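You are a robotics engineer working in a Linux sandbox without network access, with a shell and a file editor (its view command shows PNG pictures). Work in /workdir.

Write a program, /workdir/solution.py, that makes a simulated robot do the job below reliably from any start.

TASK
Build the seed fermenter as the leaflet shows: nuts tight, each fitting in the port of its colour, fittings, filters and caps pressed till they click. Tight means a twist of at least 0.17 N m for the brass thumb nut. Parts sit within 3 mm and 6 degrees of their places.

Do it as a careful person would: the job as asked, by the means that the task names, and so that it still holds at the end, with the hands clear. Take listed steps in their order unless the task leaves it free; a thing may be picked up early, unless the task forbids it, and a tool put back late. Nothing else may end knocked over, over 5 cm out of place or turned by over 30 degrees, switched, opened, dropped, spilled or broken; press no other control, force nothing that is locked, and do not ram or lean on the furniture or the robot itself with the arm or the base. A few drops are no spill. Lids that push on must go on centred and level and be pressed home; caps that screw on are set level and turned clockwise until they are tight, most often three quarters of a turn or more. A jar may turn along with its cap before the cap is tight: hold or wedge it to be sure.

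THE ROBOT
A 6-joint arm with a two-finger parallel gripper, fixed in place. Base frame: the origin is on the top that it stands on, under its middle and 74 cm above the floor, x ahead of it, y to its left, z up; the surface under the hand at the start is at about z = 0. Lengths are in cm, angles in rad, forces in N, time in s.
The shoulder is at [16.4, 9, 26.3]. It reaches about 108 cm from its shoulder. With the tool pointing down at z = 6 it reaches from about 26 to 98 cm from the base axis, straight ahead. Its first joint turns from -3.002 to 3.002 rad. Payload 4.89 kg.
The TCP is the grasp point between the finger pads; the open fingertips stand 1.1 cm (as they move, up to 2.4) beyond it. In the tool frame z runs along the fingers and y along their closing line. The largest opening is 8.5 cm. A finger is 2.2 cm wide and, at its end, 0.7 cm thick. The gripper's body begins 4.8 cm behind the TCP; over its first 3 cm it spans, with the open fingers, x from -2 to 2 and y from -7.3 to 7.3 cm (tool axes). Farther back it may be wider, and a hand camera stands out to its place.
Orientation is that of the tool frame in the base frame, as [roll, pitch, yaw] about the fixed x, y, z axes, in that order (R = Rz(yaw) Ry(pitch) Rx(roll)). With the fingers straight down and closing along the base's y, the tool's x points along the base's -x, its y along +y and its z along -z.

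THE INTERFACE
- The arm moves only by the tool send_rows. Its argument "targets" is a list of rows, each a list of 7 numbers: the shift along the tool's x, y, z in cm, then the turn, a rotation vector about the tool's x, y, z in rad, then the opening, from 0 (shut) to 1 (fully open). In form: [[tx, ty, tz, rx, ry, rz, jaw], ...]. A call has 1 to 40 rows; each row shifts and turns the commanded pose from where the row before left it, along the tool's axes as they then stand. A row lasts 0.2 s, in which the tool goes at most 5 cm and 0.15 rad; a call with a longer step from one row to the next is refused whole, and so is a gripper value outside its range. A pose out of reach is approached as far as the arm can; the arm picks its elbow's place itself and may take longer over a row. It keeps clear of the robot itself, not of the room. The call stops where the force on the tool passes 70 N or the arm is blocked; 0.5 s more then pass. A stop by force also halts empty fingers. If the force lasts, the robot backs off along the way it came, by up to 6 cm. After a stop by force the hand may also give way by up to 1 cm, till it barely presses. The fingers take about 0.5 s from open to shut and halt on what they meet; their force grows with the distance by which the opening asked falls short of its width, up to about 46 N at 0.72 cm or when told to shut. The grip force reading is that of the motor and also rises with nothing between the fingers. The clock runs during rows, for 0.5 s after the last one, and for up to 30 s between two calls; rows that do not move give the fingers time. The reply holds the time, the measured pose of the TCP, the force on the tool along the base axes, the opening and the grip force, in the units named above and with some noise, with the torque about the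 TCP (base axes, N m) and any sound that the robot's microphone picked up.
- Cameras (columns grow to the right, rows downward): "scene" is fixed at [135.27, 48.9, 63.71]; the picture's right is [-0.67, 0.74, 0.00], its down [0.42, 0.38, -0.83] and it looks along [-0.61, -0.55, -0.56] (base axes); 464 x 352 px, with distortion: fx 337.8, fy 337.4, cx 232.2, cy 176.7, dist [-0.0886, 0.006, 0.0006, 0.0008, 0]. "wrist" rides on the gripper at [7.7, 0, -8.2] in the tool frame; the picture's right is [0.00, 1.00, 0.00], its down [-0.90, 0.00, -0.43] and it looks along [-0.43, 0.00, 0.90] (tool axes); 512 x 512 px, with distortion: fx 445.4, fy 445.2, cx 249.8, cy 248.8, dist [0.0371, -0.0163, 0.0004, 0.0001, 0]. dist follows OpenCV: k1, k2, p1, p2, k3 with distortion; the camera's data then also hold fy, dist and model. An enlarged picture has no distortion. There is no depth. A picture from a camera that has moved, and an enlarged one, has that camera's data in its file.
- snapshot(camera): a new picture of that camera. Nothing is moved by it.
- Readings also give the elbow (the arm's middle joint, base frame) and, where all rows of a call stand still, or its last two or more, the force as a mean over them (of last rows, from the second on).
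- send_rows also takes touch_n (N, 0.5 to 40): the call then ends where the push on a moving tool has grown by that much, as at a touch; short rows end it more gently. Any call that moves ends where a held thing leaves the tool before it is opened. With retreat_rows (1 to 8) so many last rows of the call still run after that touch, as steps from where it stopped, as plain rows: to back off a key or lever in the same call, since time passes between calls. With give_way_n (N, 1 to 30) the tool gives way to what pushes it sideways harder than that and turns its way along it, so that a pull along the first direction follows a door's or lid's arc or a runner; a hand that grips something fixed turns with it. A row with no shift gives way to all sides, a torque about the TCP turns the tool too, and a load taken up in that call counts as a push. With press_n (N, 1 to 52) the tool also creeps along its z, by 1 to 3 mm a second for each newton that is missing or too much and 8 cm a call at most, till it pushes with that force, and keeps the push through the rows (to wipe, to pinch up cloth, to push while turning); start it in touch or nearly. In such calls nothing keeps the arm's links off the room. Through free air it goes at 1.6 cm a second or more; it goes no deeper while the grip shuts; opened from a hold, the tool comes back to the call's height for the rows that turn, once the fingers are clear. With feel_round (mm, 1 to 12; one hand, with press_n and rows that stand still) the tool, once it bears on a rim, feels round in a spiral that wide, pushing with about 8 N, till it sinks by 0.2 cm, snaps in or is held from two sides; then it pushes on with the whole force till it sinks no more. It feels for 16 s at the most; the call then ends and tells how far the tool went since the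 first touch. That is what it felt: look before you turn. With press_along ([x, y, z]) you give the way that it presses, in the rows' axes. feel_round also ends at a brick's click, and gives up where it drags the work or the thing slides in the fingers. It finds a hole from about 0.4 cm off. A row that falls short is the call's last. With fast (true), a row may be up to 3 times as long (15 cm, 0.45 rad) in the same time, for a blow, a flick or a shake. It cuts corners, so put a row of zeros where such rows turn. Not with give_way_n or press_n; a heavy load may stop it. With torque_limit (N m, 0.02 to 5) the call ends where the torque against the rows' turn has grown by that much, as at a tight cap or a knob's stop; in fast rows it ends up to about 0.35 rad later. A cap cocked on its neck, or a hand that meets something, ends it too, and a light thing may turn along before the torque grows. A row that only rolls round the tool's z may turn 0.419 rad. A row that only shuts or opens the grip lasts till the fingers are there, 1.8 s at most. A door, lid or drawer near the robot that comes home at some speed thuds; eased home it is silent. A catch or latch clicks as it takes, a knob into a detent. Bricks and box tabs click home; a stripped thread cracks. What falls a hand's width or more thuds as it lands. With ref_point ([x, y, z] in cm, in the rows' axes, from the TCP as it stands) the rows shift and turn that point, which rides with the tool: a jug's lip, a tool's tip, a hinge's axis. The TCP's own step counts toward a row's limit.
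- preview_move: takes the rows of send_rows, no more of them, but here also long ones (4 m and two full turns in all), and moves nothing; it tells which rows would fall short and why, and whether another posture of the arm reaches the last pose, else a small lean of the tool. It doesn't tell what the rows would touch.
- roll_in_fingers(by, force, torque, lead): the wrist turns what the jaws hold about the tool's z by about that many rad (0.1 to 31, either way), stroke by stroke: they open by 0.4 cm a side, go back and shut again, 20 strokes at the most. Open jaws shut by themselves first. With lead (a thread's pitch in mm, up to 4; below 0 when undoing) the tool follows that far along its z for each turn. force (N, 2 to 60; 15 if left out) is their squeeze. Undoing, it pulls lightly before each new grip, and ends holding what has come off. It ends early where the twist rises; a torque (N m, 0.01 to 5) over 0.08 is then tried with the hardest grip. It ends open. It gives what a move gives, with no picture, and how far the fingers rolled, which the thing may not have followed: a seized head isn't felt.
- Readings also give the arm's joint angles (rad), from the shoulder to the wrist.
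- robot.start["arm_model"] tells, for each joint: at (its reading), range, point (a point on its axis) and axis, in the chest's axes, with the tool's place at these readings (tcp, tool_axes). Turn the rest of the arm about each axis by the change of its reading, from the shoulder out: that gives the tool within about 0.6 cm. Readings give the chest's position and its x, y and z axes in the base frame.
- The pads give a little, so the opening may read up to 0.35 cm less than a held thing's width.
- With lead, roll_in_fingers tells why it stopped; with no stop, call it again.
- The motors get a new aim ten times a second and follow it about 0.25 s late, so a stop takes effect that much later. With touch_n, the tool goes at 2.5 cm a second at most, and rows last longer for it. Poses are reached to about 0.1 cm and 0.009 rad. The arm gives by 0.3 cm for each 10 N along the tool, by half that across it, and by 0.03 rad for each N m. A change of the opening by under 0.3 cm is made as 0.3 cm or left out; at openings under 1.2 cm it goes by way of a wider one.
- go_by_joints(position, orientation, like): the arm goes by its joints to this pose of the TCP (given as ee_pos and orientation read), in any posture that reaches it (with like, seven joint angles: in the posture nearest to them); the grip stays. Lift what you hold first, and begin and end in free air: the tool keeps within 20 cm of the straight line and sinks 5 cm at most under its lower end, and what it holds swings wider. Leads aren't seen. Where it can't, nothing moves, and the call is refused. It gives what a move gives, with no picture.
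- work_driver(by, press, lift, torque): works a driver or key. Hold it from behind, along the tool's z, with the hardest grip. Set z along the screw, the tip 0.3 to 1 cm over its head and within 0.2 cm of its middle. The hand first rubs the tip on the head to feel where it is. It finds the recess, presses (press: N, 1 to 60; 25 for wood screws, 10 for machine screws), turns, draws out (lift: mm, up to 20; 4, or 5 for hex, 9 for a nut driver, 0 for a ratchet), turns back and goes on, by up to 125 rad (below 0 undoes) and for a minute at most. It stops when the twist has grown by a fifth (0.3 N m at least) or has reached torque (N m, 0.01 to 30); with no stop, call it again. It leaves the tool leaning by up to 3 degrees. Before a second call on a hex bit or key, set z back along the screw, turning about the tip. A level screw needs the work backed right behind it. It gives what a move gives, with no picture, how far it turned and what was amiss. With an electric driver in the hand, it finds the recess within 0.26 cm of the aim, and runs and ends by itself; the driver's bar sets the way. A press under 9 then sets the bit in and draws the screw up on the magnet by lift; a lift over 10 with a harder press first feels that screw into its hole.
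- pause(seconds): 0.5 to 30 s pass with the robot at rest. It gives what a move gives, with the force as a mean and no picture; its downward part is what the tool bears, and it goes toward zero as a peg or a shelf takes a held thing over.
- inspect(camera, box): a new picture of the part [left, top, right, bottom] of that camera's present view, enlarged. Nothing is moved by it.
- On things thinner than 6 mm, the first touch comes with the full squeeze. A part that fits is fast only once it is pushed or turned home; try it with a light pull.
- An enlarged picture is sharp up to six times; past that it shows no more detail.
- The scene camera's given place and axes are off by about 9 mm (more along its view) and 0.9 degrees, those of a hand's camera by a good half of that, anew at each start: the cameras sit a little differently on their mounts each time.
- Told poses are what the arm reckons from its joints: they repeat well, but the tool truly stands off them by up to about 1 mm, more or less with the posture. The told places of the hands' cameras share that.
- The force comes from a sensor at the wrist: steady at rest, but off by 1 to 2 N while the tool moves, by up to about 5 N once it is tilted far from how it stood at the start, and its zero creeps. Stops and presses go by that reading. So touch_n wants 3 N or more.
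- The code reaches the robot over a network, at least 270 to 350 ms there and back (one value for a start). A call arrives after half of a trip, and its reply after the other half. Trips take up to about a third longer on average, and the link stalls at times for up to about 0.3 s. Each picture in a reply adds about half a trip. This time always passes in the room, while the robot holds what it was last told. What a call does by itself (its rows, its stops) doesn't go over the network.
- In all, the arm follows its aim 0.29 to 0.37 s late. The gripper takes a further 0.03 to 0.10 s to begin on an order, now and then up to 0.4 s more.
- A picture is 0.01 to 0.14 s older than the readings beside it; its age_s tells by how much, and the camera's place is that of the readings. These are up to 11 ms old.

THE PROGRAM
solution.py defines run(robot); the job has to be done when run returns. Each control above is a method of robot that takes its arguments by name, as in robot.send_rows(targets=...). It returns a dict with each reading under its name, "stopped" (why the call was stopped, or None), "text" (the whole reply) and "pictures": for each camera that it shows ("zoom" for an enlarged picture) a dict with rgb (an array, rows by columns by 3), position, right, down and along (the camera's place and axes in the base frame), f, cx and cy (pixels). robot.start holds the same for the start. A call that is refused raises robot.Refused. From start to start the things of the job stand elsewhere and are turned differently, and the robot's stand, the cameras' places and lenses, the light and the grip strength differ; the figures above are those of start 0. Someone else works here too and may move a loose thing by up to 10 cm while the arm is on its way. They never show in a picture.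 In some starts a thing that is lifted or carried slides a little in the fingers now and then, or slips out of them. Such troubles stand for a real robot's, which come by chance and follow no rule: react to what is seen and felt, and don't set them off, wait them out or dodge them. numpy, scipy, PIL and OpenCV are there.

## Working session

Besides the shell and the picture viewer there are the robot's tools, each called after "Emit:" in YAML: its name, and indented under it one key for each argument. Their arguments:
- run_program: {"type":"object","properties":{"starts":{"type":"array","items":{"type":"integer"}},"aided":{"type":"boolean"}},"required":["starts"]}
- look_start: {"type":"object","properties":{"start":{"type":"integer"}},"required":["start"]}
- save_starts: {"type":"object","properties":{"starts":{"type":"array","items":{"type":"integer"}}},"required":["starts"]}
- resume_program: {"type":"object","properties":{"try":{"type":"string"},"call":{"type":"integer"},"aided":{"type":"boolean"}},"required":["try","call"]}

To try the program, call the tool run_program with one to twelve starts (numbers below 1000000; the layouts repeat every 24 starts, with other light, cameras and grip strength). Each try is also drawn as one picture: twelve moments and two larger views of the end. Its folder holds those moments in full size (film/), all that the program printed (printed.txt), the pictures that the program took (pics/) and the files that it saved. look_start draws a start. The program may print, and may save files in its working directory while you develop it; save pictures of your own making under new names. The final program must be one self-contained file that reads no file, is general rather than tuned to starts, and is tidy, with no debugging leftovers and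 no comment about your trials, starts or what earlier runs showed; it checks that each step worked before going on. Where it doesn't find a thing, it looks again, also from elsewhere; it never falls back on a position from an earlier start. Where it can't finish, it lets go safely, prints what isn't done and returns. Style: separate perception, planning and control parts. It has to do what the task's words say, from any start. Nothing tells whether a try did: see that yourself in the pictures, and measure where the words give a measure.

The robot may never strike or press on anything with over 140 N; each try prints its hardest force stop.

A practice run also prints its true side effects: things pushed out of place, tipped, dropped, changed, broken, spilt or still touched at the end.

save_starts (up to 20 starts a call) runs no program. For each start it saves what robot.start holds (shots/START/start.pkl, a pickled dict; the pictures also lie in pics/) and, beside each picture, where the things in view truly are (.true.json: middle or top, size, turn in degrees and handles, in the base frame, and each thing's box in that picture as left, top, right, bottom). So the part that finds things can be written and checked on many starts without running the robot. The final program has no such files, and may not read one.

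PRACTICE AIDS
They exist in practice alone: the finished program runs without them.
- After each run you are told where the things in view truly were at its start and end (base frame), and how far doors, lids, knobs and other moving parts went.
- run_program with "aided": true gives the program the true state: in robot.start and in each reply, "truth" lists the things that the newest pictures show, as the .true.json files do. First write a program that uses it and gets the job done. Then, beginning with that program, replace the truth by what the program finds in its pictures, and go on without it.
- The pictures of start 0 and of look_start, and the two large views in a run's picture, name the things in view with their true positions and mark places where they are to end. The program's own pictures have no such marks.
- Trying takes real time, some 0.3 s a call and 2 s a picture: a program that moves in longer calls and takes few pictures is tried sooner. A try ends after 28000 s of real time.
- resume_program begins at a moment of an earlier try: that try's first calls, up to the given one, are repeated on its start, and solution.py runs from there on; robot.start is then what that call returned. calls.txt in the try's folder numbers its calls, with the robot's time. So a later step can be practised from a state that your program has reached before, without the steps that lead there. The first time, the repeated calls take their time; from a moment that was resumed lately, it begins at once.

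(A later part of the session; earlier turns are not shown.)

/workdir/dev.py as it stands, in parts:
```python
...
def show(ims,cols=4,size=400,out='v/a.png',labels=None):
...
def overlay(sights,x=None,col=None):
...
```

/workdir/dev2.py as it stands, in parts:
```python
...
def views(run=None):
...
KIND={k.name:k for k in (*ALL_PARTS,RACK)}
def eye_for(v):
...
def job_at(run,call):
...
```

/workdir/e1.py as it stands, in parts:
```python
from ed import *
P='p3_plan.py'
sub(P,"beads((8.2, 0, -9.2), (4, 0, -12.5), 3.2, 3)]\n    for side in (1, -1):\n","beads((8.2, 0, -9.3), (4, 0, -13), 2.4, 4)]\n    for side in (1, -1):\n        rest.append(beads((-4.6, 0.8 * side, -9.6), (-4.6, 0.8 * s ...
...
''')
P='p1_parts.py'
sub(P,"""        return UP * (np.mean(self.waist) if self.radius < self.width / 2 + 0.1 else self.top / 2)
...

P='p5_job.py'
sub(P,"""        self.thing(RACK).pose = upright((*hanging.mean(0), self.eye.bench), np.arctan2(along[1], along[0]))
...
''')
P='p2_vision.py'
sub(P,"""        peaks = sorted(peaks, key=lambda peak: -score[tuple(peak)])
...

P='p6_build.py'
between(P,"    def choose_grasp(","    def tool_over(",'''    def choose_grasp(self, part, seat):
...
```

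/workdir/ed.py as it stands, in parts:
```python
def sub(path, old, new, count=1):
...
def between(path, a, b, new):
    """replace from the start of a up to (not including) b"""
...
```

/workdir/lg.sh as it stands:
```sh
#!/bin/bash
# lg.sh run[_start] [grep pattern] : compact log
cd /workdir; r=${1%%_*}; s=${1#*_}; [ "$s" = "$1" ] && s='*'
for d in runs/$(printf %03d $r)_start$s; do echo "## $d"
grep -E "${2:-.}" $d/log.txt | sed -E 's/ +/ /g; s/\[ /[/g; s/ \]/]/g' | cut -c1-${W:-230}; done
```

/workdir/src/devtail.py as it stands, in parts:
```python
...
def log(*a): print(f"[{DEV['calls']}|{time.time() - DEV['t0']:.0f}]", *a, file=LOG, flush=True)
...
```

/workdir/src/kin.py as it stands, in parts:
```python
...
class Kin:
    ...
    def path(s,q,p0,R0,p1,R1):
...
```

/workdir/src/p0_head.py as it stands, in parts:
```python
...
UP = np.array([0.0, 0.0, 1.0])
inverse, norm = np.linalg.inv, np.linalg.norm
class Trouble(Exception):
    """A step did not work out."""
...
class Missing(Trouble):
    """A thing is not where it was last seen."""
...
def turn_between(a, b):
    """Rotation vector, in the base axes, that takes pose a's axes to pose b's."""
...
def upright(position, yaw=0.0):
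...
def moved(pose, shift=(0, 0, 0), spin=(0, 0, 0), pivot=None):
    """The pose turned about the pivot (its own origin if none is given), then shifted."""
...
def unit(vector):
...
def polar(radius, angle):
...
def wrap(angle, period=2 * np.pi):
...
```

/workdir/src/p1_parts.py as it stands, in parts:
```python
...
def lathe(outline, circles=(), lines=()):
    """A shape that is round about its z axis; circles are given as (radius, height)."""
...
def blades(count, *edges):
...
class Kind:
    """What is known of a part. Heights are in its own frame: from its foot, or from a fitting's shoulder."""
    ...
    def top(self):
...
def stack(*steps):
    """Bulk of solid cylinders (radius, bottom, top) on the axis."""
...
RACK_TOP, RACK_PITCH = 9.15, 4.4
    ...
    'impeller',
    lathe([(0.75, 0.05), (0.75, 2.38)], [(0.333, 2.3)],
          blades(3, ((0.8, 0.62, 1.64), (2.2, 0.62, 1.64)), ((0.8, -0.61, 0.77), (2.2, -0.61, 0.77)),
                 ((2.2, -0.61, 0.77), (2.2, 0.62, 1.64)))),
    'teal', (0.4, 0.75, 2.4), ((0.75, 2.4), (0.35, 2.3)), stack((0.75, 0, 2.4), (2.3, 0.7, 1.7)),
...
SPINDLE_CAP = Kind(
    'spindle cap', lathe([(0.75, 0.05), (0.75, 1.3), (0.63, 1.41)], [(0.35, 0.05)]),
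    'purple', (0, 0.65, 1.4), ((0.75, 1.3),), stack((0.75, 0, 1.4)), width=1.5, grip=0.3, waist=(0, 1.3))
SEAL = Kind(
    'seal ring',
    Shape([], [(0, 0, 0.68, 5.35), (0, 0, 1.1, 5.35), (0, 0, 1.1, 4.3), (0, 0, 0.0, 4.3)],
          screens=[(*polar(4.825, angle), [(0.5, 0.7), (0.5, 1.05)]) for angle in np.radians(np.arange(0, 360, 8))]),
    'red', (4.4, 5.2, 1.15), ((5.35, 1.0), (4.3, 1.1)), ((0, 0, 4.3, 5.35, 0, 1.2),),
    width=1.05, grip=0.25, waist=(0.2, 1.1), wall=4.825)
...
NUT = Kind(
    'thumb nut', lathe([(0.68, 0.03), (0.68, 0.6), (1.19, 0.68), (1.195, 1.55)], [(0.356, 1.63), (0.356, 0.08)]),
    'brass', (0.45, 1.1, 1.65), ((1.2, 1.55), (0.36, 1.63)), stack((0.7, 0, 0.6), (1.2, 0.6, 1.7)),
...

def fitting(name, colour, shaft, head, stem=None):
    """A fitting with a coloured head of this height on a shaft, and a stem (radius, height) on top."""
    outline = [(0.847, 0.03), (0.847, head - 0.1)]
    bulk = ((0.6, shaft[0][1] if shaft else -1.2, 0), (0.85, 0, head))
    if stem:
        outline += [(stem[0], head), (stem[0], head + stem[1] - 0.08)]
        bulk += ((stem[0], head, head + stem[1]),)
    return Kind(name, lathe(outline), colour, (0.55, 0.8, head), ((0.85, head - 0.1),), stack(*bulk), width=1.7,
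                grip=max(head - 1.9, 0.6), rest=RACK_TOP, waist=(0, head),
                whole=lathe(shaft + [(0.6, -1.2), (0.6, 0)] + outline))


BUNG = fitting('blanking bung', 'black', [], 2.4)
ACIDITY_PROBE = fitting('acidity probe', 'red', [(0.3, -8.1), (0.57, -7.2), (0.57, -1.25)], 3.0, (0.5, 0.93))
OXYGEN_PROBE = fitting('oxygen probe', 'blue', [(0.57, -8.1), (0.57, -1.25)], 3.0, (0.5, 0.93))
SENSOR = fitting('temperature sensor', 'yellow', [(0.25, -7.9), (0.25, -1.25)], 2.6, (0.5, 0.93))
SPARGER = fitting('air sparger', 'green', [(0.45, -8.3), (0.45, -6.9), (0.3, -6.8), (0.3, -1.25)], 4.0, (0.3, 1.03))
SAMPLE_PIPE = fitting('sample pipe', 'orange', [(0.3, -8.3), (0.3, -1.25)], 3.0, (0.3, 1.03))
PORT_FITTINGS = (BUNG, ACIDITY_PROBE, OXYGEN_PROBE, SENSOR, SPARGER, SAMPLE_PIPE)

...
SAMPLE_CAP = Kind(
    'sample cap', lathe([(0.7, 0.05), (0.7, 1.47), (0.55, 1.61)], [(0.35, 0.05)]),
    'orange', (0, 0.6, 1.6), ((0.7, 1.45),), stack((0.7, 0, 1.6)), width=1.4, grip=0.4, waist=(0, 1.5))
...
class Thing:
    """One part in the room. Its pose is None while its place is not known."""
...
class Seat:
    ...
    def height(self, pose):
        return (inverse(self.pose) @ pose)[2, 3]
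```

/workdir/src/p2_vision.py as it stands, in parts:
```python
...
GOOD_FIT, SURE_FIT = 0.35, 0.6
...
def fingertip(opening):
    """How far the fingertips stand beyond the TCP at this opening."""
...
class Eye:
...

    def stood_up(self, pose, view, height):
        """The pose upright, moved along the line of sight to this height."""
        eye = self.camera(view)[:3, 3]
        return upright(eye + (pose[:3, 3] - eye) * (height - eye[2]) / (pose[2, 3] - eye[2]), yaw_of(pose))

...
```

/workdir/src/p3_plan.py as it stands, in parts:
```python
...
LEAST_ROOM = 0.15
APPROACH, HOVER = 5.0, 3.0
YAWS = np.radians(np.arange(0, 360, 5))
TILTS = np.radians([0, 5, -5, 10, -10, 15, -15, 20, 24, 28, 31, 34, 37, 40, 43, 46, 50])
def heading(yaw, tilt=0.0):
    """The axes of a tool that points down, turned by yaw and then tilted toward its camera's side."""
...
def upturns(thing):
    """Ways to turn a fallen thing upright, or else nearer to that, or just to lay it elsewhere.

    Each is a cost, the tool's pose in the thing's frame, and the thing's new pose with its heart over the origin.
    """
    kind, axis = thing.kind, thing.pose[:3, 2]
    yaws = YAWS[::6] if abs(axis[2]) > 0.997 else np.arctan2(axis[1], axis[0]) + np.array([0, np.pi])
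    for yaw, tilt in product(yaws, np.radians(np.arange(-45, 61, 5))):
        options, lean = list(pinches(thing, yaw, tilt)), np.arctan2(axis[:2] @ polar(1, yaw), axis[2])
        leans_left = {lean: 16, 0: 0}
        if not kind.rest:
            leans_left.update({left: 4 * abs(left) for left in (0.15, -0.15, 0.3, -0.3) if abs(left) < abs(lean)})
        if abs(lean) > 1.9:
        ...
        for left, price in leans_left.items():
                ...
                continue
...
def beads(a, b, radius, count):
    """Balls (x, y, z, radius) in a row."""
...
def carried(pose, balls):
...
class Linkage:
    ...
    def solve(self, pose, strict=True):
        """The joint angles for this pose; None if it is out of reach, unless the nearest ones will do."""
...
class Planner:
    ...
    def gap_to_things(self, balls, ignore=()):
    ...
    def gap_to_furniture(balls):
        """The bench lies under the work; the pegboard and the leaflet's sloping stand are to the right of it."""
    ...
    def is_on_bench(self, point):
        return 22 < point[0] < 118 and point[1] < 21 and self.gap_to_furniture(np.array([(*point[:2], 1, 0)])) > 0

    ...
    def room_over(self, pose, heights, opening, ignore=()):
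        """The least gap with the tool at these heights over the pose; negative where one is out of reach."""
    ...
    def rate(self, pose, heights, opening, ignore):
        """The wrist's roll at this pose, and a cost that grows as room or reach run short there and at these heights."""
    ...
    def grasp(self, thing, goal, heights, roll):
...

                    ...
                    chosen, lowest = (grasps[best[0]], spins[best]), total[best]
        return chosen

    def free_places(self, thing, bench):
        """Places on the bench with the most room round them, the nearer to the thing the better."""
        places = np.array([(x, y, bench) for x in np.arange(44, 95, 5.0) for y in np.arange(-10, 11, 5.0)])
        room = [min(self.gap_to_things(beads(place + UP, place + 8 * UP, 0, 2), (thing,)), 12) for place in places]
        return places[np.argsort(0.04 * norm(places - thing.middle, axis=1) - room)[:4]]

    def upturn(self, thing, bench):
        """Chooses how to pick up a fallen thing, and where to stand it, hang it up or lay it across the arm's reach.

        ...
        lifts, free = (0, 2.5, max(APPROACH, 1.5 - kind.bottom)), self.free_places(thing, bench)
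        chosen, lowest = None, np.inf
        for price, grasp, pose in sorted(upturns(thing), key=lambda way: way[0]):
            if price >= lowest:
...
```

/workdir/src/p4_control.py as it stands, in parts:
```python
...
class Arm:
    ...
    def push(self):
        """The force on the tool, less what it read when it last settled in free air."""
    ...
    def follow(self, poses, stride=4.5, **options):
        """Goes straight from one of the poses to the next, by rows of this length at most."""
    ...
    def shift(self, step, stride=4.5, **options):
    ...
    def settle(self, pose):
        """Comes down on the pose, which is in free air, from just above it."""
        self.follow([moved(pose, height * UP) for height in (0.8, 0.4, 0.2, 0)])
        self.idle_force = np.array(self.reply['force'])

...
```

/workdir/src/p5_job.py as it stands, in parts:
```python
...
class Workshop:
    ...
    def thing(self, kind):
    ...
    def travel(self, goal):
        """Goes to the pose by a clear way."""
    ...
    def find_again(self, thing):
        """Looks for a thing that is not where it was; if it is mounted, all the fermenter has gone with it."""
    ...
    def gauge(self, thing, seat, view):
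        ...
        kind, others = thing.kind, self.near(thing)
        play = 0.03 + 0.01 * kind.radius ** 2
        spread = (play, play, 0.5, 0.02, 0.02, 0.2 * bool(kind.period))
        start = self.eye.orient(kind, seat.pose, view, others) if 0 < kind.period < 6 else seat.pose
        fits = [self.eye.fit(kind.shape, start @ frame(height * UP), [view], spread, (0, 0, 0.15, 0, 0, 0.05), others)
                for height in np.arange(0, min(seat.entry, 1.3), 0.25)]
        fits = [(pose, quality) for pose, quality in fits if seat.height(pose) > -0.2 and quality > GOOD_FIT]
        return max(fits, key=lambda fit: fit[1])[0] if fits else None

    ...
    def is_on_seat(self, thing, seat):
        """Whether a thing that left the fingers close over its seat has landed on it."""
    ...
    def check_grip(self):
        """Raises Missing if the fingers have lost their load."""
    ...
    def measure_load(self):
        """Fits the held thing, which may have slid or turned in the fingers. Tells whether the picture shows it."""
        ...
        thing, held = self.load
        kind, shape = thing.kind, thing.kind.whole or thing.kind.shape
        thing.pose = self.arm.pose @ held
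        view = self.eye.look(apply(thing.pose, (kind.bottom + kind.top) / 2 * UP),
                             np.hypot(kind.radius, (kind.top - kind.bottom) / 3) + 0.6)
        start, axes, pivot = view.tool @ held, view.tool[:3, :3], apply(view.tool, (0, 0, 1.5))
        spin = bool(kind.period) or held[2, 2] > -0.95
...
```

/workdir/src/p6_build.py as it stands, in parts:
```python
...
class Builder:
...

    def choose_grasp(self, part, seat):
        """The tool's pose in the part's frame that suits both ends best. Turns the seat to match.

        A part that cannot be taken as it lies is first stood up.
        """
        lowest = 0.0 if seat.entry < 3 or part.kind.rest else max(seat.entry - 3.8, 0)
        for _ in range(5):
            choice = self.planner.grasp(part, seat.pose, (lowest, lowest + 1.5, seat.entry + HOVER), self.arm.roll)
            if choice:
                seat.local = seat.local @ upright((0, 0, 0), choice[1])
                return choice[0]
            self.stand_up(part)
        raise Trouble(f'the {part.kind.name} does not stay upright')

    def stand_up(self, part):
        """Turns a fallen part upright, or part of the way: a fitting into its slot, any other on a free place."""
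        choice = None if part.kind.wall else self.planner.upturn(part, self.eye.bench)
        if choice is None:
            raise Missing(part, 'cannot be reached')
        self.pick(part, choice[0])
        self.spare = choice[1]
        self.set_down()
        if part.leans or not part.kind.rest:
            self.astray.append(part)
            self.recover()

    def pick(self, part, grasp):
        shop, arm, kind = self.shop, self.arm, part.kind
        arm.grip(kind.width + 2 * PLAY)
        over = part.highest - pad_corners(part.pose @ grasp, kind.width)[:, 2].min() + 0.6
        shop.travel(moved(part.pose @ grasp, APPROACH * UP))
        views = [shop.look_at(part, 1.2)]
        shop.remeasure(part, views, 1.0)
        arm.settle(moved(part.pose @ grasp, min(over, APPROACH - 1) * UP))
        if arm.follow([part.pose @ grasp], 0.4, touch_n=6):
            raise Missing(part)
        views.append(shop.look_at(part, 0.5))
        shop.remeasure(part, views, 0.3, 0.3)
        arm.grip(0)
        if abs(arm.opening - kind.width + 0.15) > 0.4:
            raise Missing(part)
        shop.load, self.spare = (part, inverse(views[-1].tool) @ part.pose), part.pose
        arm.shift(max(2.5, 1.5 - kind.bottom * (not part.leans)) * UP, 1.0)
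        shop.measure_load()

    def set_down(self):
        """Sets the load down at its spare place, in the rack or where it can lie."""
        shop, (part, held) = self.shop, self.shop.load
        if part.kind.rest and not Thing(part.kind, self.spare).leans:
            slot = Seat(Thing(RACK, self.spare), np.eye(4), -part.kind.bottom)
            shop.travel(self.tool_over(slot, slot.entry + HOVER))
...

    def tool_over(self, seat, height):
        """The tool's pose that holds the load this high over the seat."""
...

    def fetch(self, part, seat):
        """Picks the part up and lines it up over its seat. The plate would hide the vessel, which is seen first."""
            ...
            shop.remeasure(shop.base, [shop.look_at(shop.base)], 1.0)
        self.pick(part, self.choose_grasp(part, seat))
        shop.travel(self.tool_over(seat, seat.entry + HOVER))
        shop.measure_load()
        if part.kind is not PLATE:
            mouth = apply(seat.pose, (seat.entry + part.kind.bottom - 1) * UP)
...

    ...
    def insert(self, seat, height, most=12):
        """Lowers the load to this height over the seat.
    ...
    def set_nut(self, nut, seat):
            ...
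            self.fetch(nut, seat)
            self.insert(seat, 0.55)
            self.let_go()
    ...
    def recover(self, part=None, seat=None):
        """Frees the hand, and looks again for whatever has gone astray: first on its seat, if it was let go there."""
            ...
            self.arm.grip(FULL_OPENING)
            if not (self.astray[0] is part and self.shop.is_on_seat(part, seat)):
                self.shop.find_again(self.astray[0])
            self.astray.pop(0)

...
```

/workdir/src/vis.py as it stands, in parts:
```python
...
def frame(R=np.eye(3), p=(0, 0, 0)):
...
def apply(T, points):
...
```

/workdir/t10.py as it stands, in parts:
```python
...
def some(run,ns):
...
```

```bash
cd /workdir; cat > e2.py <<'E'
from ed import *
P1,P2,P3,P4,P5,P6='p1_parts.py','p2_vision.py','p3_plan.py','p4_control.py','p5_job.py','p6_build.py'
sub(P1,"lathe([(0.68, 0.03), (0.68, 0.6), (1.19, 0.68), (1.195, 1.55)], [(0.356, 1.63), (0.356, 0.08)])","lathe([(0.74, 0), (0.74, 0.6), (1.21, 0.64), (1.185, 1.55)], [(0.356, 1.64), (0.356, 0.08)])")
sub(P1,"lathe([(0.7, 0.05), (0.7, 1.47), (0.55, 1.61)], [(0.35, 0.05)])","lathe([(0.705, 0), (0.705, 1.48), (0.54, 1.63)], [(0.35, 0.05)])")
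sub(P1,"lathe([(0.75, 0.05), (0.75, 1.3), (0.63, 1.41)], [(0.35, 0.05)])","lathe([(0.75, 0.01), (0.75, 1.27), (0.62, 1.4)], [(0.35, 0.05)])")
sub(P1,"lathe([(0.75, 0.05), (0.75, 2.38)], [(0.333, 2.3)],","lathe([(0.75, 0.03), (0.75, 2.37)], [(0.333, 2.3)],")
sub(P1,"""blades(3, ((0.8, 0.62, 1.64), (2.2, 0.62, 1.64)), ((0.8, -0.61, 0.77), (2.2, -0.61, 0.77)),
                 ((2.2, -0.61, 0.77), (2.2, 0.62, 1.64))))""","""blades(3, ((0.8, 0.61, 1.63), (2.2, 0.61, 1.63)), ((0.8, -0.61, 0.77), (2.2, -0.61, 0.77)),
                 ((2.2, -0.61, 0.77), (2.2, 0.61, 1.63))))""")
between(P1,"def fitting(name","PORT_FITTINGS =",'''def fitting(name, colour, shaft, head, stem=None):
    """A fitting with a coloured head of this height on a shaft (its outline), and a stem (radius, height) on top."""
    outline = [(0.84, 0.01), (0.84, head - 0.1)]
    bulk = ((0.6, shaft[0][1], 0), (0.85, 0, head))
    if stem:
        outline += [(stem[0], head), (stem[0], head + stem[1] - 0.08)]
        bulk += ((stem[0], head, head + stem[1]),)
    return Kind(name, lathe(outline), colour, (0.55, 0.8, head), ((0.85, head - 0.1),), stack(*bulk), width=1.7,
                grip=max(head - 1.9, 0.6), rest=RACK_TOP, waist=(0, head), whole=lathe(shaft + [(0.6, 0)] + outline))


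PLUG = [(0.6, -1.2)]
BUNG = fitting('blanking bung', 'black', PLUG, 2.4)
ACIDITY_PROBE = fitting('acidity probe', 'red', [(0.4, -8.1), (0.6, -7.42)], 3.0, (0.5, 0.92))
OXYGEN_PROBE = fitting('oxygen probe', 'blue', [(0.42, -8.1), (0.6, -7.92)], 3.0, (0.5, 0.92))
SENSOR = fitting('temperature sensor', 'yellow', [(0.25, -7.9), (0.25, -1.25)] + PLUG, 2.6, (0.5, 0.92))
SPARGER = fitting('air sparger', 'green', [(0.45, -8.3), (0.45, -6.9), (0.3, -6.8), (0.3, -1.25)] + PLUG, 4.0, (0.3, 1.03))
SAMPLE_PIPE = fitting('sample pipe', 'orange', [(0.3, -8.3), (0.3, -1.25)] + PLUG, 3.0, (0.3, 1.03))
''')
s=open('src/'+P5).read(); i=s.index("        start, axes, pivot = view.tool @ held")
s=s[:i]+'''        pose, quality = self.eye.fit_held(kind, view, held)
        if quality > GOOD_FIT:
            thing.pose, self.load = pose, (thing, inverse(view.tool) @ pose)
        return quality > GOOD_FIT
'''
s=s.replace("        kind, shape = thing.kind, thing.kind.whole or thing.kind.shape\n        thing.pose = self.arm.pose @ held","        kind, thing.pose = thing.kind, self.arm.pose @ held")
open('src/'+P5,'w').write(s)
sub(P2,"    def stood_up(self, pose, view, height):",'''    def fit_held(self, kind, view, held):
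        """Fits a part between the fingers, starting from this pose in the tool frame.

        One view hardly tells how far off a thing is, so the fit that needs the least sliding is preferred:
        none, then sliding by its weight, then any.
        """
        start, pivot, across = view.tool @ held, apply(view.tool, (0, 0, 1.5)), view.tool[:3, 1]
        axes = np.c_[unit(np.cross(across, UP)), across, np.cross(unit(np.cross(across, UP)), across)]
        spin = bool(kind.period) or start[2, 2] < 0.95

        def fit(pose, spread, spans, doubt):
            pose, quality = self.fit(kind.whole or kind.shape, pose, [view], spread, spans, (), axes, pivot)
            return quality - doubt, pose, quality

        fits = [fit(start, (0.05, 0.03, 0.08, 0.01 if kind.wall else 0.003, 0.03, 0.02 * spin), None, 0)]
        if fits[0][0] < SURE_FIT:
            sags = np.sign(held[1, 3]) * np.array([0, -0.15, -0.3]) if kind.wall else [0]
            spins = np.arange(-4, 5) * 0.3 / kind.radius if kind.period else [0]
            turns = (0.3 if kind.wall else 0.005, 0.3, 0.1 * spin)
            for sag, pitch, angle in product(sags, (0, -0.3, 0.3), spins):
                other = moved(start, spin=axes @ (sag, pitch, 0), pivot=pivot) @ upright((0, 0, 0), angle)
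                fits += [fit(other, (0.03, 0.05, 1, *turns), (0.1, 0, 0.8, 0.1 * bool(kind.wall), 0.17, 0), 0.05),
                         fit(other, (1, 0.05, 1, *turns), (0.8, 0, 0.8, 0, 0.17, 0), 0.15)]
        return max(fits, key=lambda fit: fit[0])[1:]

    def stood_up(self, pose, view, height):''')
# gauge
sub(P5,"""        play = 0.03 + 0.01 * kind.radius ** 2
""","""        play = 0.05 + 0.01 * kind.radius ** 2
""")
sub(P5,"""                for height in np.arange(0, min(seat.entry, 1.3), 0.25)]
        fits = [(pose, quality) for pose, quality in fits if seat.height(pose) > -0.2 and quality > GOOD_FIT]""","""                for height in np.arange(-0.25, min(seat.entry, 1.3), 0.25)]
        fits = [(pose, quality) for pose, quality in fits if seat.height(pose) > -0.45 and quality > GOOD_FIT]""")
sub(P5,"(0, 0, 0.15, 0, 0, 0.05), others)","(0.1, 0.1, 0.15, 0, 0, 0.05), others)")
sub(P6,"self.insert(seat, 0.55)","self.insert(seat, 0.6)")
sub(P6,"""        shop.load, self.spare = (part, inverse(views[-1].tool) @ part.pose), part.pose
        arm.shift(max(2.5, 1.5 - kind.bottom * (not part.leans)) * UP, 1.0)
        shop.measure_load()
""","""        if arm.shift(2.5 * UP, 0.5, touch_n=12) and arm.push[2] < -6:
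            arm.follow([part.pose @ grasp], 0.5, touch_n=20)
            raise Missing(part, 'does not come up')
        held = inverse(views[-1].tool) @ part.pose
        held[1, 3] = inverse(grasp)[1, 3]
        shop.load, self.spare = (part, held), part.pose
        shop.check_grip()
        if kind.bottom < -1 and not part.leans:
            arm.shift((-1 - kind.bottom) * UP, 1.0)
        shop.measure_load()
""")
E
python3 e2.py; cat > t13.py <<'E'
from dev2 import *
import re
for s in map(int,sys.argv[1:]):
    V=views((27,s)); F=fits((27,s)); L=open(f'runs/027_start{s}/log.txt').read()
    hand=[(int(n),k) for n,k in re.findall(r'\[(\d+)\|\d+\]     in hand (.*?) q',L)]
    last=(None,-99); Q={}
    for n,k in hand:
        v=V[n]; K=KIND[k]; e=eye_for(v)
        if last[0]!=k or n-last[1]>8:
            held=inverse(v.tool)@next(g for g in F if g['views']==[n])['start']
            if not K.wall: held[1,3]=0
        last=(k,n); t=time.time()
        P,q=e.fit_held(K,v,held); new=inverse(v.tool)@P
        d=np.r_[(new-held)[:3,3],np.degrees(turn_between(held,new))]; Q.setdefault(k,[]).append(q)
        if q<0.6 or abs(d[:3]).max()>0.07 or abs(d[3:5]).max()>2: print(s,n,k,'q %.2f'%q,d.round(2),'%.0fs'%(time.time()-t))
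        if q>GOOD_FIT: held=new
    print(s,{k:round(float(np.median(v)),2) for k,v in Q.items()})
E
python3 t13.py 0 1 4 > /tmp/a.txt & python3 t13.py 7 8 9; wait; cat /tmp/a.txt
```

```text
7 610 sample pipe q 0.55 [-0.01  0.04  0.   -0.17 -0.06 -0.  ] 0s
7 {'turbine': 0.72, 'sleeve': 0.77, 'impeller': 0.66, 'spindle cap': 0.77, 'seal ring': 0.87, 'head plate': 0.95, 'thumb nut': 0.7, 'blanking bung': 0.7, 'acidity probe': 0.7, 'oxygen probe': 0.75, 'temperature sensor': 0.72, 'air sparger': 0.68, 'sample pipe': 0.72, 'condenser': 0.76, 'sample cap': 0.9, 'inlet filter': 0.73, 'exhaust filter': 0.76}
8 446 thumb nut q 0.50 [ 0.14  0.02  0.11 -0.02  5.97  0.  ] 0s
8 448 thumb nut q 0.45 [ -0.56   0.     0.6   -0.03 -23.8    0.01] 0s
8 476 thumb nut q 0.57 [ 0.17 -0.04  0.07 -0.02  7.47 -0.  ] 0s
8 478 thumb nut q 0.40 [ -0.27   0.02   0.75  -0.   -14.5    0.  ] 0s
8 518 thumb nut q 0.57 [ 0.19 -0.04  0.01 -0.03  8.07  0.  ] 0s
8 {'turbine': 0.76, 'sleeve': 0.88, 'impeller': 0.68, 'spindle cap': 0.95, 'seal ring': 0.77, 'head plate': 0.91, 'thumb nut': 0.69}
9 101 impeller q 0.57 [ 0.02  0.03 -0.03 -0.06  0.26 -0.2 ] 2s
9 103 impeller q 0.57 [ 0.02  0.   -0.02 -0.02  0.24 -0.1 ] 2s
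9 107 impeller q 0.55 [ 0.01 -0.   -0.01 -0.    0.02 -0.04] 2s
9 185 thumb nut q 0.59 [-0.01  0.01  0.   -0.    0.53  0.  ] 0s
9 620 sample cap q 0.57 [ 0.04  0.01 -0.    0.    1.12 -0.  ] 0s
9 {'turbine': 0.66, 'sleeve': 0.76, 'impeller': 0.57, 'spindle cap': 0.79, 'seal ring': 0.77, 'head plate': 0.91, 'thumb nut': 0.68, 'blanking bung': 0.77, 'acidity probe': 0.7, 'oxygen probe': 0.74, 'temperature sensor': 0.79, 'air sparger': 0.68, 'sample pipe': 0.82, 'condenser': 0.71, 'sample cap': 0.88, 'inlet filter': 0.81, 'exhaust filter': 0.72}
0 90 turbine q 0.58 [ 0.    0.   -0.01  0.    0.04 -0.16] 3s
0 92 turbine q 0.58 [ 0.    0.   -0.   -0.   -0.01 -0.06] 3s
0 174 seal ring q 0.71 [-0.2   0.01  0.17 -0.7  -1.95 -0.52] 1s
0 {'turbine': 0.6, 'sleeve': 0.82, 'impeller': 0.79, 'spindle cap': 0.94, 'seal ring': 0.69, 'head plate': 0.94, 'thumb nut': 0.72, 'blanking bung': 0.77, 'acidity probe': 0.77, 'oxygen probe': 0.72, 'temperature sensor': 0.8, 'air sparger': 0.76, 'sample pipe': 0.78, 'condenser': 0.78, 'sample cap': 0.84, 'inlet filter': 0.81, 'exhaust filter': 0.81}
1 147 seal ring q 0.41 [-0.61 -0.24  1.23  7.08  0.28  2.88] 1s
1 151 seal ring q 0.89 [ 0.06  0.03 -0.31 -0.16 -7.76 -0.1 ] 2s
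1 211 thumb nut q 0.80 [-0.12  0.01  0.35  0.   -0.64 -0.  ] 0s
1 413 blanking bung q 0.72 [ 0.01  0.    0.24  0.06  0.13 -0.  ] 0s
1 {'turbine': 0.67, 'sleeve': 0.89, 'impeller': 0.66, 'spindle cap': 0.85, 'seal ring': 0.82, 'head plate': 0.9, 'thumb nut': 0.71, 'blanking bung': 0.7, 'acidity probe': 0.7, 'oxygen probe': 0.74, 'temperature sensor': 0.7, 'air sparger': 0.73, 'sample pipe': 0.84, 'condenser': 0.77, 'sample cap': 0.87, 'inlet filter': 0.84, 'exhaust filter': 0.86}
4 235 thumb nut q 0.75 [-0.2   0.02  0.23 -0.03  0.6   0.  ] 0s
4 278 thumb nut q 0.75 [ 0.07  0.02  0.32  0.01 -0.43 -0.  ] 0s
4 {'turbine': 0.65, 'sleeve': 0.83, 'impeller': 0.7, 'spindle cap': 0.91, 'seal ring': 0.73, 'head plate': 0.93, 'thumb nut': 0.72}
```

```bash
cd /workdir; W=200 ./lg.sh 27_1 | awk -F'[][|]' '$2>=138 && $2<=158'; cat > /tmp/t.py <<'E'
import sys; sys.path.insert(0,'/workdir')
from t10 import *
V=some((27,1),[145,147,151,153,211]); F=fits((27,1)); print(list(V))
ims=[]
v=V[147]; e=eye_for(v); start=next(g for g in F if g['views']==[147])['start']; held=inverse(v.tool)@start; print(held)
pivot, across = apply(v.tool, (0, 0, 1.5)), v.tool[:3, 1]
axes = np.c_[unit(np.cross(across, UP)), across, np.cross(unit(np.cross(across, UP)), across)]
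R=[]
for sag in np.arange(-0.8,0.81,0.1):
  for pitch in (-0.3,0,0.3):
    o=moved(start,spin=axes@(sag,pitch,0),pivot=pivot)
    P,q=e.fit(SEAL.shape,o,[v],(1,0.2,1,0.3,0.3,0),(0.8,0,0.8,0,0.17,0),(),axes,pivot); R.append((q,sag,P))
R.sort(key=lambda r:-r[0])
for q,sag,P in R[:4]: print(q,sag,(P-start)[:3,3]@axes,np.degrees(turn_between(start,P))@axes); ims.append(overlay(e,SEAL.shape,P,v))
show(ims[:2]+[V[k].rgb for k in V if k!=147][:2],4,480)
E
python3 /tmp/t.py
```

```text
[139|256] fit seal ring [139] q 0.84 d [-0.04 -0.038 -0.042 0. 0. 0.] at [109.828 -0.151 0.006 0. 0. 0.]
[141|258] send_rows 4 [-0.76 -0.06 1.35] {'touch_n': 6} -> z 2.95 F [-2.1, 1.9, 2.2] T [-0.34, -0.12, -0.19] o 2.35 g 0.1 
[142|259] fit seal ring [142] q 0.86 d [0.036 -0.018 0.013 0. 0. 0.] at [109.864 -0.169 0.018 0. 0. 0.]
[142|259] fit seal ring [139, 142] q 0.80 d [-0.025 0.013 -0.033 0. 0. 0.] at [109.838 -0.156 -0.015 0. 0. 0.]
[145|264] in hand seal ring q 0.80>0.80 d [-0.04 0.01 -0.02 -0.01 0.23 0.11]
[147|271] in hand seal ring q 0.32>0.44 d [0.05 -0.03 0.19 0.01 -9.76 1.23]
[149|275] fit vessel [149] q 0.46 d [-0.051 -0.028 -0.029 0. 0. -0.009] at [70.996 -7.507 0.063 0. 0. -176.873]
[149|275] fit vessel [148, 149] q 0.49 d [0.003 0.005 -0.038 0. 0. -0.027] at [70.999 -7.502 0.025 0. 0. -176.901]
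[150|280] send_rows 5 [-2.12 0.06 1.8] {} -> z 15.90 F [-6.7, 16.5, 11.3] T [-0.03, 0.09, -0.01] o 1.05 g 42.3 
[151|282] in hand seal ring q 0.51>0.61 d [-0.49 -0.08 0.76 0.02 6.78 4.52]
[153|288] in hand seal ring q 0.64>0.64 d [-0. -0. -0.01 -0. 0.55 0.19]
[155|291] in hand seal ring q 0.64>0.64 d [0.02 0. -0.04 -0.01 -0. -0.08]
[156|296] send_rows 8 [-0.76 -0.12 1.22] {'touch_n': 5} -> z 15.00 F [-2.8, 1.5, 4.0] T [-0.22, -0.2, -0.13] o 1.0 g 42.5 
[156|296] lower to -0.20 got -0.17
[145, 147, 151, 153, 211]
[[ 0.777  0.367  0.512 -0.997]
 [ 0.427 -0.904  0.001  4.804]
 [ 0.463  0.218 -0.859  2.81 ]
 [ 0.     0.     0.     1.   ]]
0.6581257574144389 -0.40000000000000013 [-0.301 -1.053 -1.955] [-24.846   4.386  -2.911]
0.6479286250254978 -0.40000000000000013 [-0.334 -1.001 -2.074] [-24.541   4.548   0.922]
0.5513895361967083 -0.20000000000000018 [-0.286 -0.396 -1.352] [-12.99    1.294  -1.839]
0.5371287681992437 -0.20000000000000018 [-0.289 -0.399 -1.318] [-13.499   1.24    0.124]
```

View /workdir/v/a.png

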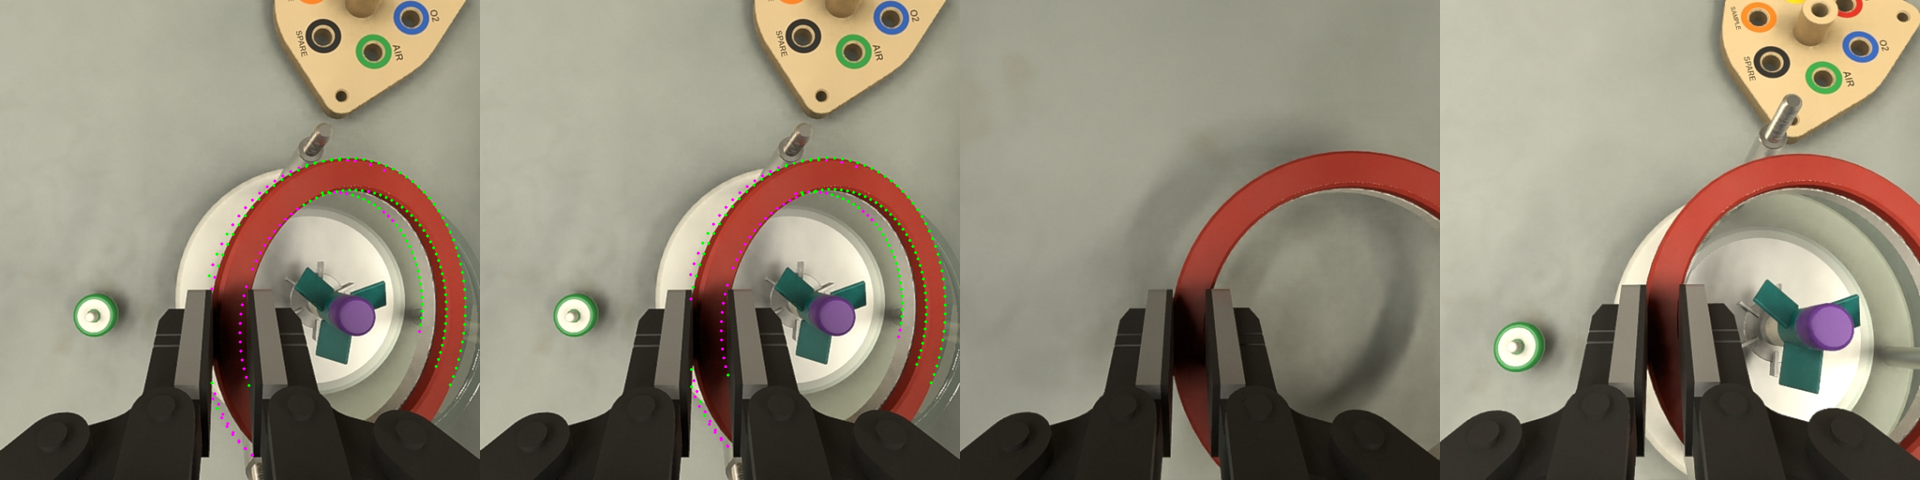

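```bash
cd /workdir; ls runs/027_start3/ck*; cat > /tmp/t.py <<'E'
import sys; sys.path.insert(0,'/workdir')
from dev2 import *
job=job_at((27,3),130); P=job.planner; th=job.shop.thing(SENSOR)
F=[f for f in fits((27,3)) if f['name']=='temperature sensor' and max(f['views'])<=236 and len(f['views'])==3]; th.pose=F[-1]['pose']; print(th.pose, th.slot[:3,3])
for t in job.shop.things: print(t.kind.name,None if t.pose is None else t.pose[:3,3].round(1),end='; ')
print()
op=SENSOR.width+1.2
tl = lambda T: round(np.degrees(np.arccos(min(1, -T[2, 2]))) * np.sign(T[2, 0] + 1e-9))
for price,grasp,pose in sorted(upturns(th),key=lambda w:w[0])[:24]:
    T=th.pose@grasp; j=P.linkage.solve(T)
    print('%.1f'%price,tl(T),T[:3,2].round(2),'reach',j is not None,'room %.2f'%P.room_over(T,(0,2.5),op,(th,)),'slot %.1f'%min(P.rate(upright(th.slot[:3,3],y)@pose@grasp,(0,2.5,9.4),op,(th,))[1] for y in YAWS[::3]))
print(P.free_places(th,0))
E
python3 /tmp/t.py
```

```text
runs/027_start3/ck0059.pkl
runs/027_start3/ck0130.pkl
runs/027_start3/ck0813.pkl
runs/027_start3/ck0839.pkl
[[ 1.    -0.002 -0.011 79.016]
 [-0.011  0.027 -1.    11.367]
 [ 0.003  1.     0.027  0.763]
 [ 0.     0.     0.     1.   ]] [ 35.278 -10.078   9.161]
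vessel [73.3 -3.8  0. ]; head plate [94.6 -2.7 -0. ]; seal ring [111.    2.3   0. ]; impeller [87.1 15.6  0. ]; spindle cap [83.9  5.2  0. ]; acidity probe [ 30.9 -11.    9.2]; oxygen probe [48.2 -7.3  9.2]; temperature sensor [79.  11.4  0.8]; air sparger [ 26.6 -11.9   9.2]; sample pipe [43.9 -8.2  9.2]; condenser [39.6 -9.1  9.2]; blanking bung [52.5 -6.4  9.2]; inlet filter [62.3 12.9  0. ]; sample cap [51.5 11.6  0. ]; thumb nut [61.1  0.2  0. ]; thumb nut [51.2  5.3  0. ]; thumb nut [45.5  1.9  0. ]; exhaust filter [45.2 13.7  0. ]; sleeve [92.5 13.6  0. ]; turbine [73.4 14.1  0. ]; rack [39.6 -9.2  0. ]; 
1.0 -15 [ 0.    0.26 -0.97] reach True room -1.67 slot 1.0
1.6 60 [ 0.01  0.87 -0.5 ] reach True room -4.14 slot 0.7
1.6 55 [ 0.01  0.82 -0.57] reach True room -4.21 slot 1.0
2.2 -30 [ 0.01  0.5  -0.87] reach True room -2.00 slot 1.1
2.6 -25 [ 0.    0.42 -0.91] reach True room -1.96 slot 1.2
3.0 50 [ 0.01  0.77 -0.64] reach True room -4.20 slot 0.2
3.2 -20 [ 0.    0.34 -0.94] reach True room -2.02 slot 0.0
3.2 -45 [ 0.01  0.71 -0.71] reach True room -3.90 slot 0.5
3.2 45 [ 0.01  0.71 -0.71] reach True room -3.90 slot 0.5
3.6 -40 [ 0.01  0.64 -0.77] reach True room -3.81 slot 0.8
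4.1 -35 [ 0.01  0.57 -0.82] reach True room -2.72 slot 1.0
16.0 0 [ 0. -0. -1.] reach True room 0.90 slot 1.9
16.0 0 [ 0. -0. -1.] reach True room 0.83 slot 1.9
16.0 -5 [-0.   -0.09 -1.  ] reach True room 0.87 slot 1.9
16.0 5 [ 0.    0.09 -1.  ] reach True room 0.79 slot 2.2
16.0 -5 [ 0.    0.09 -1.  ] reach True room 0.14 slot 1.9
16.0 5 [-0.   -0.09 -1.  ] reach True room 0.79 slot 2.2
16.0 -10 [-0.   -0.17 -0.98] reach True room 0.85 slot 2.0
16.0 10 [ 0.    0.17 -0.98] reach True room 0.72 slot 2.4
16.0 -10 [ 0.    0.17 -0.98] reach True room -0.59 slot 2.1
16.0 10 [-0.   -0.17 -0.98] reach True room 0.72 slot 2.4
16.1 -15 [-0.   -0.26 -0.97] reach True room 0.76 slot 2.3
16.1 15 [ 0.    0.26 -0.97] reach True room 0.76 slot 2.3
16.1 -15 [ 0.    0.26 -0.97] reach True room -1.05 slot 2.3
[[ 79.  10.   0.]
 [ 84.  10.   0.]
 [ 64.   5.   0.]
 [ 84. -10.   0.]]
```

```bash
cd /workdir; cat > e2.py <<'E'
from ed import *
P1,P2,P3,P4,P5,P6='p1_parts.py','p2_vision.py','p3_plan.py','p4_control.py','p5_job.py','p6_build.py'
sub(P2,"np.array([0, -0.15, -0.3]) if kind.wall","np.array([0, -0.2, -0.4, -0.6]) if kind.wall")
sub(P2,"apply(view.tool, (0, 0, 1.5)), view.tool[:3, 1]","apply(view.tool, (0, 0, 1.8)), view.tool[:3, 1]")
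sub(P1,"""        return (inverse(self.pose) @ pose)[2, 3]
""","""        return (inverse(self.pose) @ pose)[2, 3]

    def holds(self, pose):
        \"\"\"Whether a part in this pose is on the seat, however far down it has got.\"\"\"
        local = inverse(self.pose) @ pose
        return norm(local[:2, 3]) < 0.5 and local[2, 2] > 0.98 and -0.6 < local[2, 3] < max(self.entry - 0.2, 0.3)
""")
sub(P4,"""        self.follow([moved(pose, height * UP) for height in (0.8, 0.4, 0.2, 0)])
        self.idle_force""","""        stopped = self.follow([moved(pose, height * UP) for height in (0.8, 0.4, 0.2, 0)], touch_n=12)
        if stopped:
            raise Trouble(f'the hand was stopped in what seemed free air: {stopped}')
        self.idle_force""")
between(P6,"        if arm.shift(2.5 * UP, 0.5, touch_n=12)","    def set_down",'''        held, pose = inverse(views[-1].tool) @ part.pose, arm.pose
        held[1, 3] = inverse(grasp)[1, 3]
        shop.load, self.spare = (part, held), part.pose
        stopped = arm.shift(2.5 * UP, 0.5, touch_n=12)
        shop.check_grip()
        if stopped:
            arm.follow([pose], 0.5, touch_n=20)
            shop.load = None
            raise Missing(part, 'does not come up')
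        if kind.rest and not part.leans:
            arm.shift((-1 - kind.bottom) * UP, 1.0)
        shop.measure_load()

''')
sub(P6,"""        if part.kind.rest and not Thing(part.kind, self.spare).leans:
            slot =""","""        self.spare = self.planner.resting_place(part, held, self.spare, self.eye.bench)
        if part.kind.rest and not Thing(part.kind, self.spare).leans:
            slot =""")
sub(P3,"""    def upturn(self, thing, bench):""",'''    def resting_place(self, thing, held, pose, bench):
        """Where to put down a thing that is held like this: in the pose, if the hand has room there, or else nearby."""
        places = [pose[:3, 3] * (1, 1, 0)] + list(self.free_places(thing, bench)) * (pose[2, 3] < RACK_TOP / 2)
        for place, yaw in product(places, sorted(wrap(YAWS[::3]), key=abs)):
            other = moved(pose, (place - pose[:3, 3]) * (1, 1, 0), yaw * UP)
            if self.room_over(other @ inverse(held), (0.3, HOVER), thing.kind.width + 0.8, (thing,)) > 0:
                return other
        return pose

    def drag(self, thing):
        """Chooses how to draw a thing, with the shut fingers on its top, to where the hand has more room.

        Returns the tool's pose at the touch and its shift from there, or None.
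        """
        skin = carried(thing.pose, thing.kind.skin)
        top = skin[skin[:, 2] > thing.highest - 0.2, :3].mean(0)

        def merit(shift):
            hand = beads(top + shift, top + shift + 8 * UP, 0, 5)
            way = np.vstack([skin + np.r_[share * shift + 0.3 * UP, 0] for share in (0.25, 0.5, 1)])
            room = min(self.gap_to_things(hand, (thing,)), self.gap_to_furniture(hand + (0, 0, 8, 0)), 8)
            return room - 0.2 * norm(top + shift - MID_BENCH) + 10 * min(self.gap_to_things(way, (thing,)), 0)

        for shift in sorted((np.r_[polar(DRAG, angle), 0] for angle in YAWS[::4]), key=merit, reverse=True)[:4]:
            poses = [frame(top - heading(yaw, tilt) @ (-np.sign(tilt), 0, fingertip(0)), heading(yaw, tilt))
                     for yaw, tilt in product(YAWS[::3], TILTS[::2])]
            costs = [self.rate(pose, (0, 2), 0, (thing,))[1] + self.rate(moved(pose, shift), (0, 2), 0, (thing,))[1]
                     + 2 * (1 + pose[2, 2]) for pose in poses]
            if min(costs) < np.inf:
                return poses[np.argmin(costs)], shift
        return None

    def upturn(self, thing, bench):''')
sub(P3,"APPROACH, HOVER = 5.0, 3.0","APPROACH, HOVER, DRAG = 5.0, 3.0, 4.0\nMID_BENCH = np.array([70.0, 0.0, 0.0])\nRELOCATION = 16")
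sub(P3,"leans_left = {lean: 16, 0: 0}","leans_left = {lean: RELOCATION, 0: 0}")
between(P3,"        chosen, lowest = None, np.inf\n        for price, grasp, pose in sorted(upturns","        return chosen\n\n\n# ---",'''        ways, chosen, lowest = sorted(upturns(thing), key=lambda way: way[0]), None, np.inf
        for price, grasp, pose in ways:
            if price >= lowest:
                break
            next_grasps = [way[1] for way in ways[:4] if way[0] < RELOCATION <= price]
            price += self.rate(thing.pose @ grasp, lifts[:2], opening, (thing,))[1]
            hangs = kind.rest and not Thing(kind, pose).leans
            for place, yaw in product([thing.slot[:3, 3]] if hangs else free, YAWS[::3 if hangs else 6]):
                goal = upright(place, yaw) @ pose
                cost = price + 3 * abs(goal[:2, 2] @ unit(place[:2])) * (not next_grasps)
                if cost + 0.3 < lowest and (hangs or self.can_lie(thing, goal)):
                    cost += self.rate(goal @ grasp, lifts, opening, (thing,))[1]
                    if next_grasps and cost < lowest:
                        cost += min(self.rate(goal @ other, (-0.1, 2.5), opening + 1, (thing,))[1] for other in next_grasps)
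                    if cost < lowest:
                        chosen, lowest = (grasp, goal), cost
''') if False else None
s=open('src/'+P3).read(); i=s.index("        chosen, lowest = None, np.inf\n        for price, grasp, pose in sorted(upturns")
s=s[:i]+'''        ways, chosen, lowest = sorted(upturns(thing), key=lambda way: way[0]), None, np.inf
        for price, grasp, pose in ways:
            if price >= lowest:
                break
            next_grasps = [way[1] for way in ways[:4] if way[0] < RELOCATION <= price]
            price += self.rate(thing.pose @ grasp, lifts[:2], opening, (thing,))[1]
            hangs = kind.rest and not Thing(kind, pose).leans
            for place, yaw in product([thing.slot[:3, 3]] if hangs else free, YAWS[::3 if hangs else 6]):
                goal = upright(place, yaw) @ pose
                cost = price + 3 * abs(goal[:2, 2] @ unit(place[:2])) * (not next_grasps)
                if cost + 0.3 < lowest and (hangs or self.can_lie(thing, goal)):
                    cost += self.rate(goal @ grasp, lifts, opening, (thing,))[1]
                    if next_grasps and cost < lowest:
                        cost += min(self.rate(goal @ other, lifts[:2], opening + 1, (thing,))[1] for other in next_grasps)
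                    if cost < lowest:
                        chosen, lowest = (grasp, goal), cost
        return chosen


'''
s=s.replace('''    def resting_place(self''','''    def can_lie(self, thing, pose):
        """Whether the thing, in this pose, would be well on the bench and clear of the others."""
        skin = carried(pose, thing.kind.skin)
        return skin[:, 1].max() < BENCH_EDGE - 3 and self.gap_to_things(skin, (thing,)) > 1

    def resting_place(self''')
s=s.replace("point[1] < 21 and","point[1] < BENCH_EDGE and").replace("MID_BENCH = np.array([70.0, 0.0, 0.0])","MID_BENCH, BENCH_EDGE = np.array([70.0, 0.0, 0.0]), 21.0")
s=s.replace("- room)[:4]]","- room)[:6]]")
open('src/'+P3,'w').write(s)
between(P6,"    def choose_grasp","    def pick(",'''    def choose_grasp(self, part, seat):
        """The tool's pose in the part's frame that suits both ends best. Turns the seat to match.

        A part that cannot be taken as it lies is first stood up, or drawn to where there is room for that.
        """
        for _ in range(6):
            choice = self.planner.grasp(part, seat.pose, self.hand_heights(part, seat), self.arm.roll)
            if choice:
                seat.local = seat.local @ upright((0, 0, 0), choice[1])
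                return choice[0]
            if part.kind.wall or not self.stand_up(part):
                self.drag(part)
            if part.leans or not part.kind.rest or part.pose[2, 3] < RACK_TOP - 1:
                self.astray.append(part)
                self.recover()
        raise Trouble(f'the {part.kind.name} does not stay upright')

    @staticmethod
    def hand_heights(part, seat):
        """The heights over its seat that the hand takes a part through."""
        lowest = 0.0 if seat.entry < 3 or part.kind.rest else max(seat.entry - 3.8, 0)
        return lowest, lowest + 1.5, seat.entry + HOVER

    def stand_up(self, part):
        """Turns a fallen part upright, or part of the way: a fitting into its slot, any other on a free place.

        Tells whether there was a way to do so.
        """
        choice = self.planner.upturn(part, self.eye.bench)
        if choice:
            self.pick(part, choice[0])
            self.spare = choice[1]
            self.set_down()
        return bool(choice)

    def drag(self, part):
        arm, choice = self.arm, self.planner.drag(part)
        if choice is None:
            raise Missing(part, 'cannot be reached')
        pose, shift = choice
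        arm.grip(0)
        self.shop.travel(moved(pose, 2 * UP))
        arm.settle(moved(pose, 0.7 * UP))
        arm.follow([moved(pose, -0.6 * UP)], 0.15, touch_n=3)
        arm.follow([moved(arm.pose, -0.12 * UP), moved(arm.pose, shift - 0.12 * UP)], 0.4, touch_n=12)
        arm.shift(2 * UP, 1.0)

''')
sub(P6,"""        self.pick(part, self.choose_grasp(part, seat))
        shop.travel(self.tool_over(seat, seat.entry + HOVER))
        shop.measure_load()
""","""        grasp = self.choose_grasp(part, seat)
        self.pick(part, grasp)
        self.check_hold(seat, grasp)
        shop.travel(self.tool_over(seat, seat.entry + HOVER))
        shop.measure_load()
        self.check_hold(seat, grasp)
""")
sub(P6,"""    def fetch(self, part, seat):""",'''    def check_hold(self, seat, grasp):
        """Raises Trouble if the load has turned in the fingers so that the hand no longer has room at the seat."""
        part, held = self.shop.load
        if norm(turn_between(np.eye(4), grasp @ held)) > 0.1 and self.planner.room_over(
                self.tool_over(seat, 0), self.hand_heights(part, seat), part.kind.width + 0.8, (part,)) < 0:
            raise Trouble(f'the {part.kind.name} has turned in the fingers')

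    def fetch(self, part, seat):''')
sub(P6,"""            if not (self.astray[0] is part and self.shop.is_on_seat(part, seat)):
                self.shop.find_again(self.astray[0])
""","""            if self.astray[0] is not part:
                self.shop.find_again(self.astray[0])
            elif not self.shop.is_on_seat(part, seat):
                self.shop.find_again(part)
                part.mounted = seat.holds(part.pose)
""")
E
python3 e2.py; grep -n "def between" -A6 ed.py; grep -h -A4 "grasp head plate" runs/027_start[01]/log.txt | head -0; grep -h -B3 -A3 "in hand head plate" runs/027_start0/log.txt | cut -c1-160 | head -20; sed -n '/def stance/,$p' src/p3_plan.py | tail -5; head -8 src/p4_control.py
```

```text
5:def between(path, a, b, new):
6-    """replace from the start of a up to (not including) b"""
7-    path='/workdir/src/'+path; s=open(path).read()
8-    i=s.index(a); j=s.index(b,i+1) if b else len(s)
9-    open(path,'w').write(s[:i]+new+s[j:])
[193|498]     send_rows 7 [ 0.05 -0.1   2.45] {'touch_n': 6} -> z 4.19 F [1.0, 0.2, 0.2] T [-0.03, 0.16, 0.01] o 3.36 g 0.2  
[194|499]     fit head plate [194] q 0.96 d [ 0.01   0.005 -0.01   0.     0.     0.007] at [  93.182   -9.894    0.114    0.       0.    -179.397]
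[194|499]     fit head plate [191, 194] q 0.94 d [-0.004 -0.002  0.004  0.     0.    -0.01 ] at [  93.177   -9.896    0.118    0.       0.    -179.407]
[197|504]     in hand head plate q 0.93>0.93 d [-0.   -0.01  0.01 -0.01 -0.12  0.14]
[199|510]     in hand head plate q 0.94>0.94 d [-0.    0.    0.   -0.01  0.    0.03]
[201|513]     in hand head plate q 0.94>0.94 d [-0.   -0.    0.   -0.01  0.    0.02]
[202|516]     send_rows 7 [0.01 0.01 1.38] {'touch_n': 6} -> z 18.45 F [1.4, 0.4, -1.7] T [-0.06, 0.22, 0.01] o 2.12 g 45.9  
[202|516]   lower to 1.50 got 1.52
[203|522]     send_rows 9 [0.   0.   1.72] {'touch_n': 5} -> z 16.99 F [1.0, 0.5, -2.0] T [-0.07, 0.16, 0.0] o 2.12 g 45.8 stopped in row 9: the force on the to
                    if cost < lowest:
                        chosen, lowest = (grasp, goal), cost
        return chosen


# ------------------------------------------------------------------------------------------------
# Control
# ------------------------------------------------------------------------------------------------

FULL_OPENING = 8.5
SIDE_GIVE = 0.015
WRIST_SWING = 2.95
```

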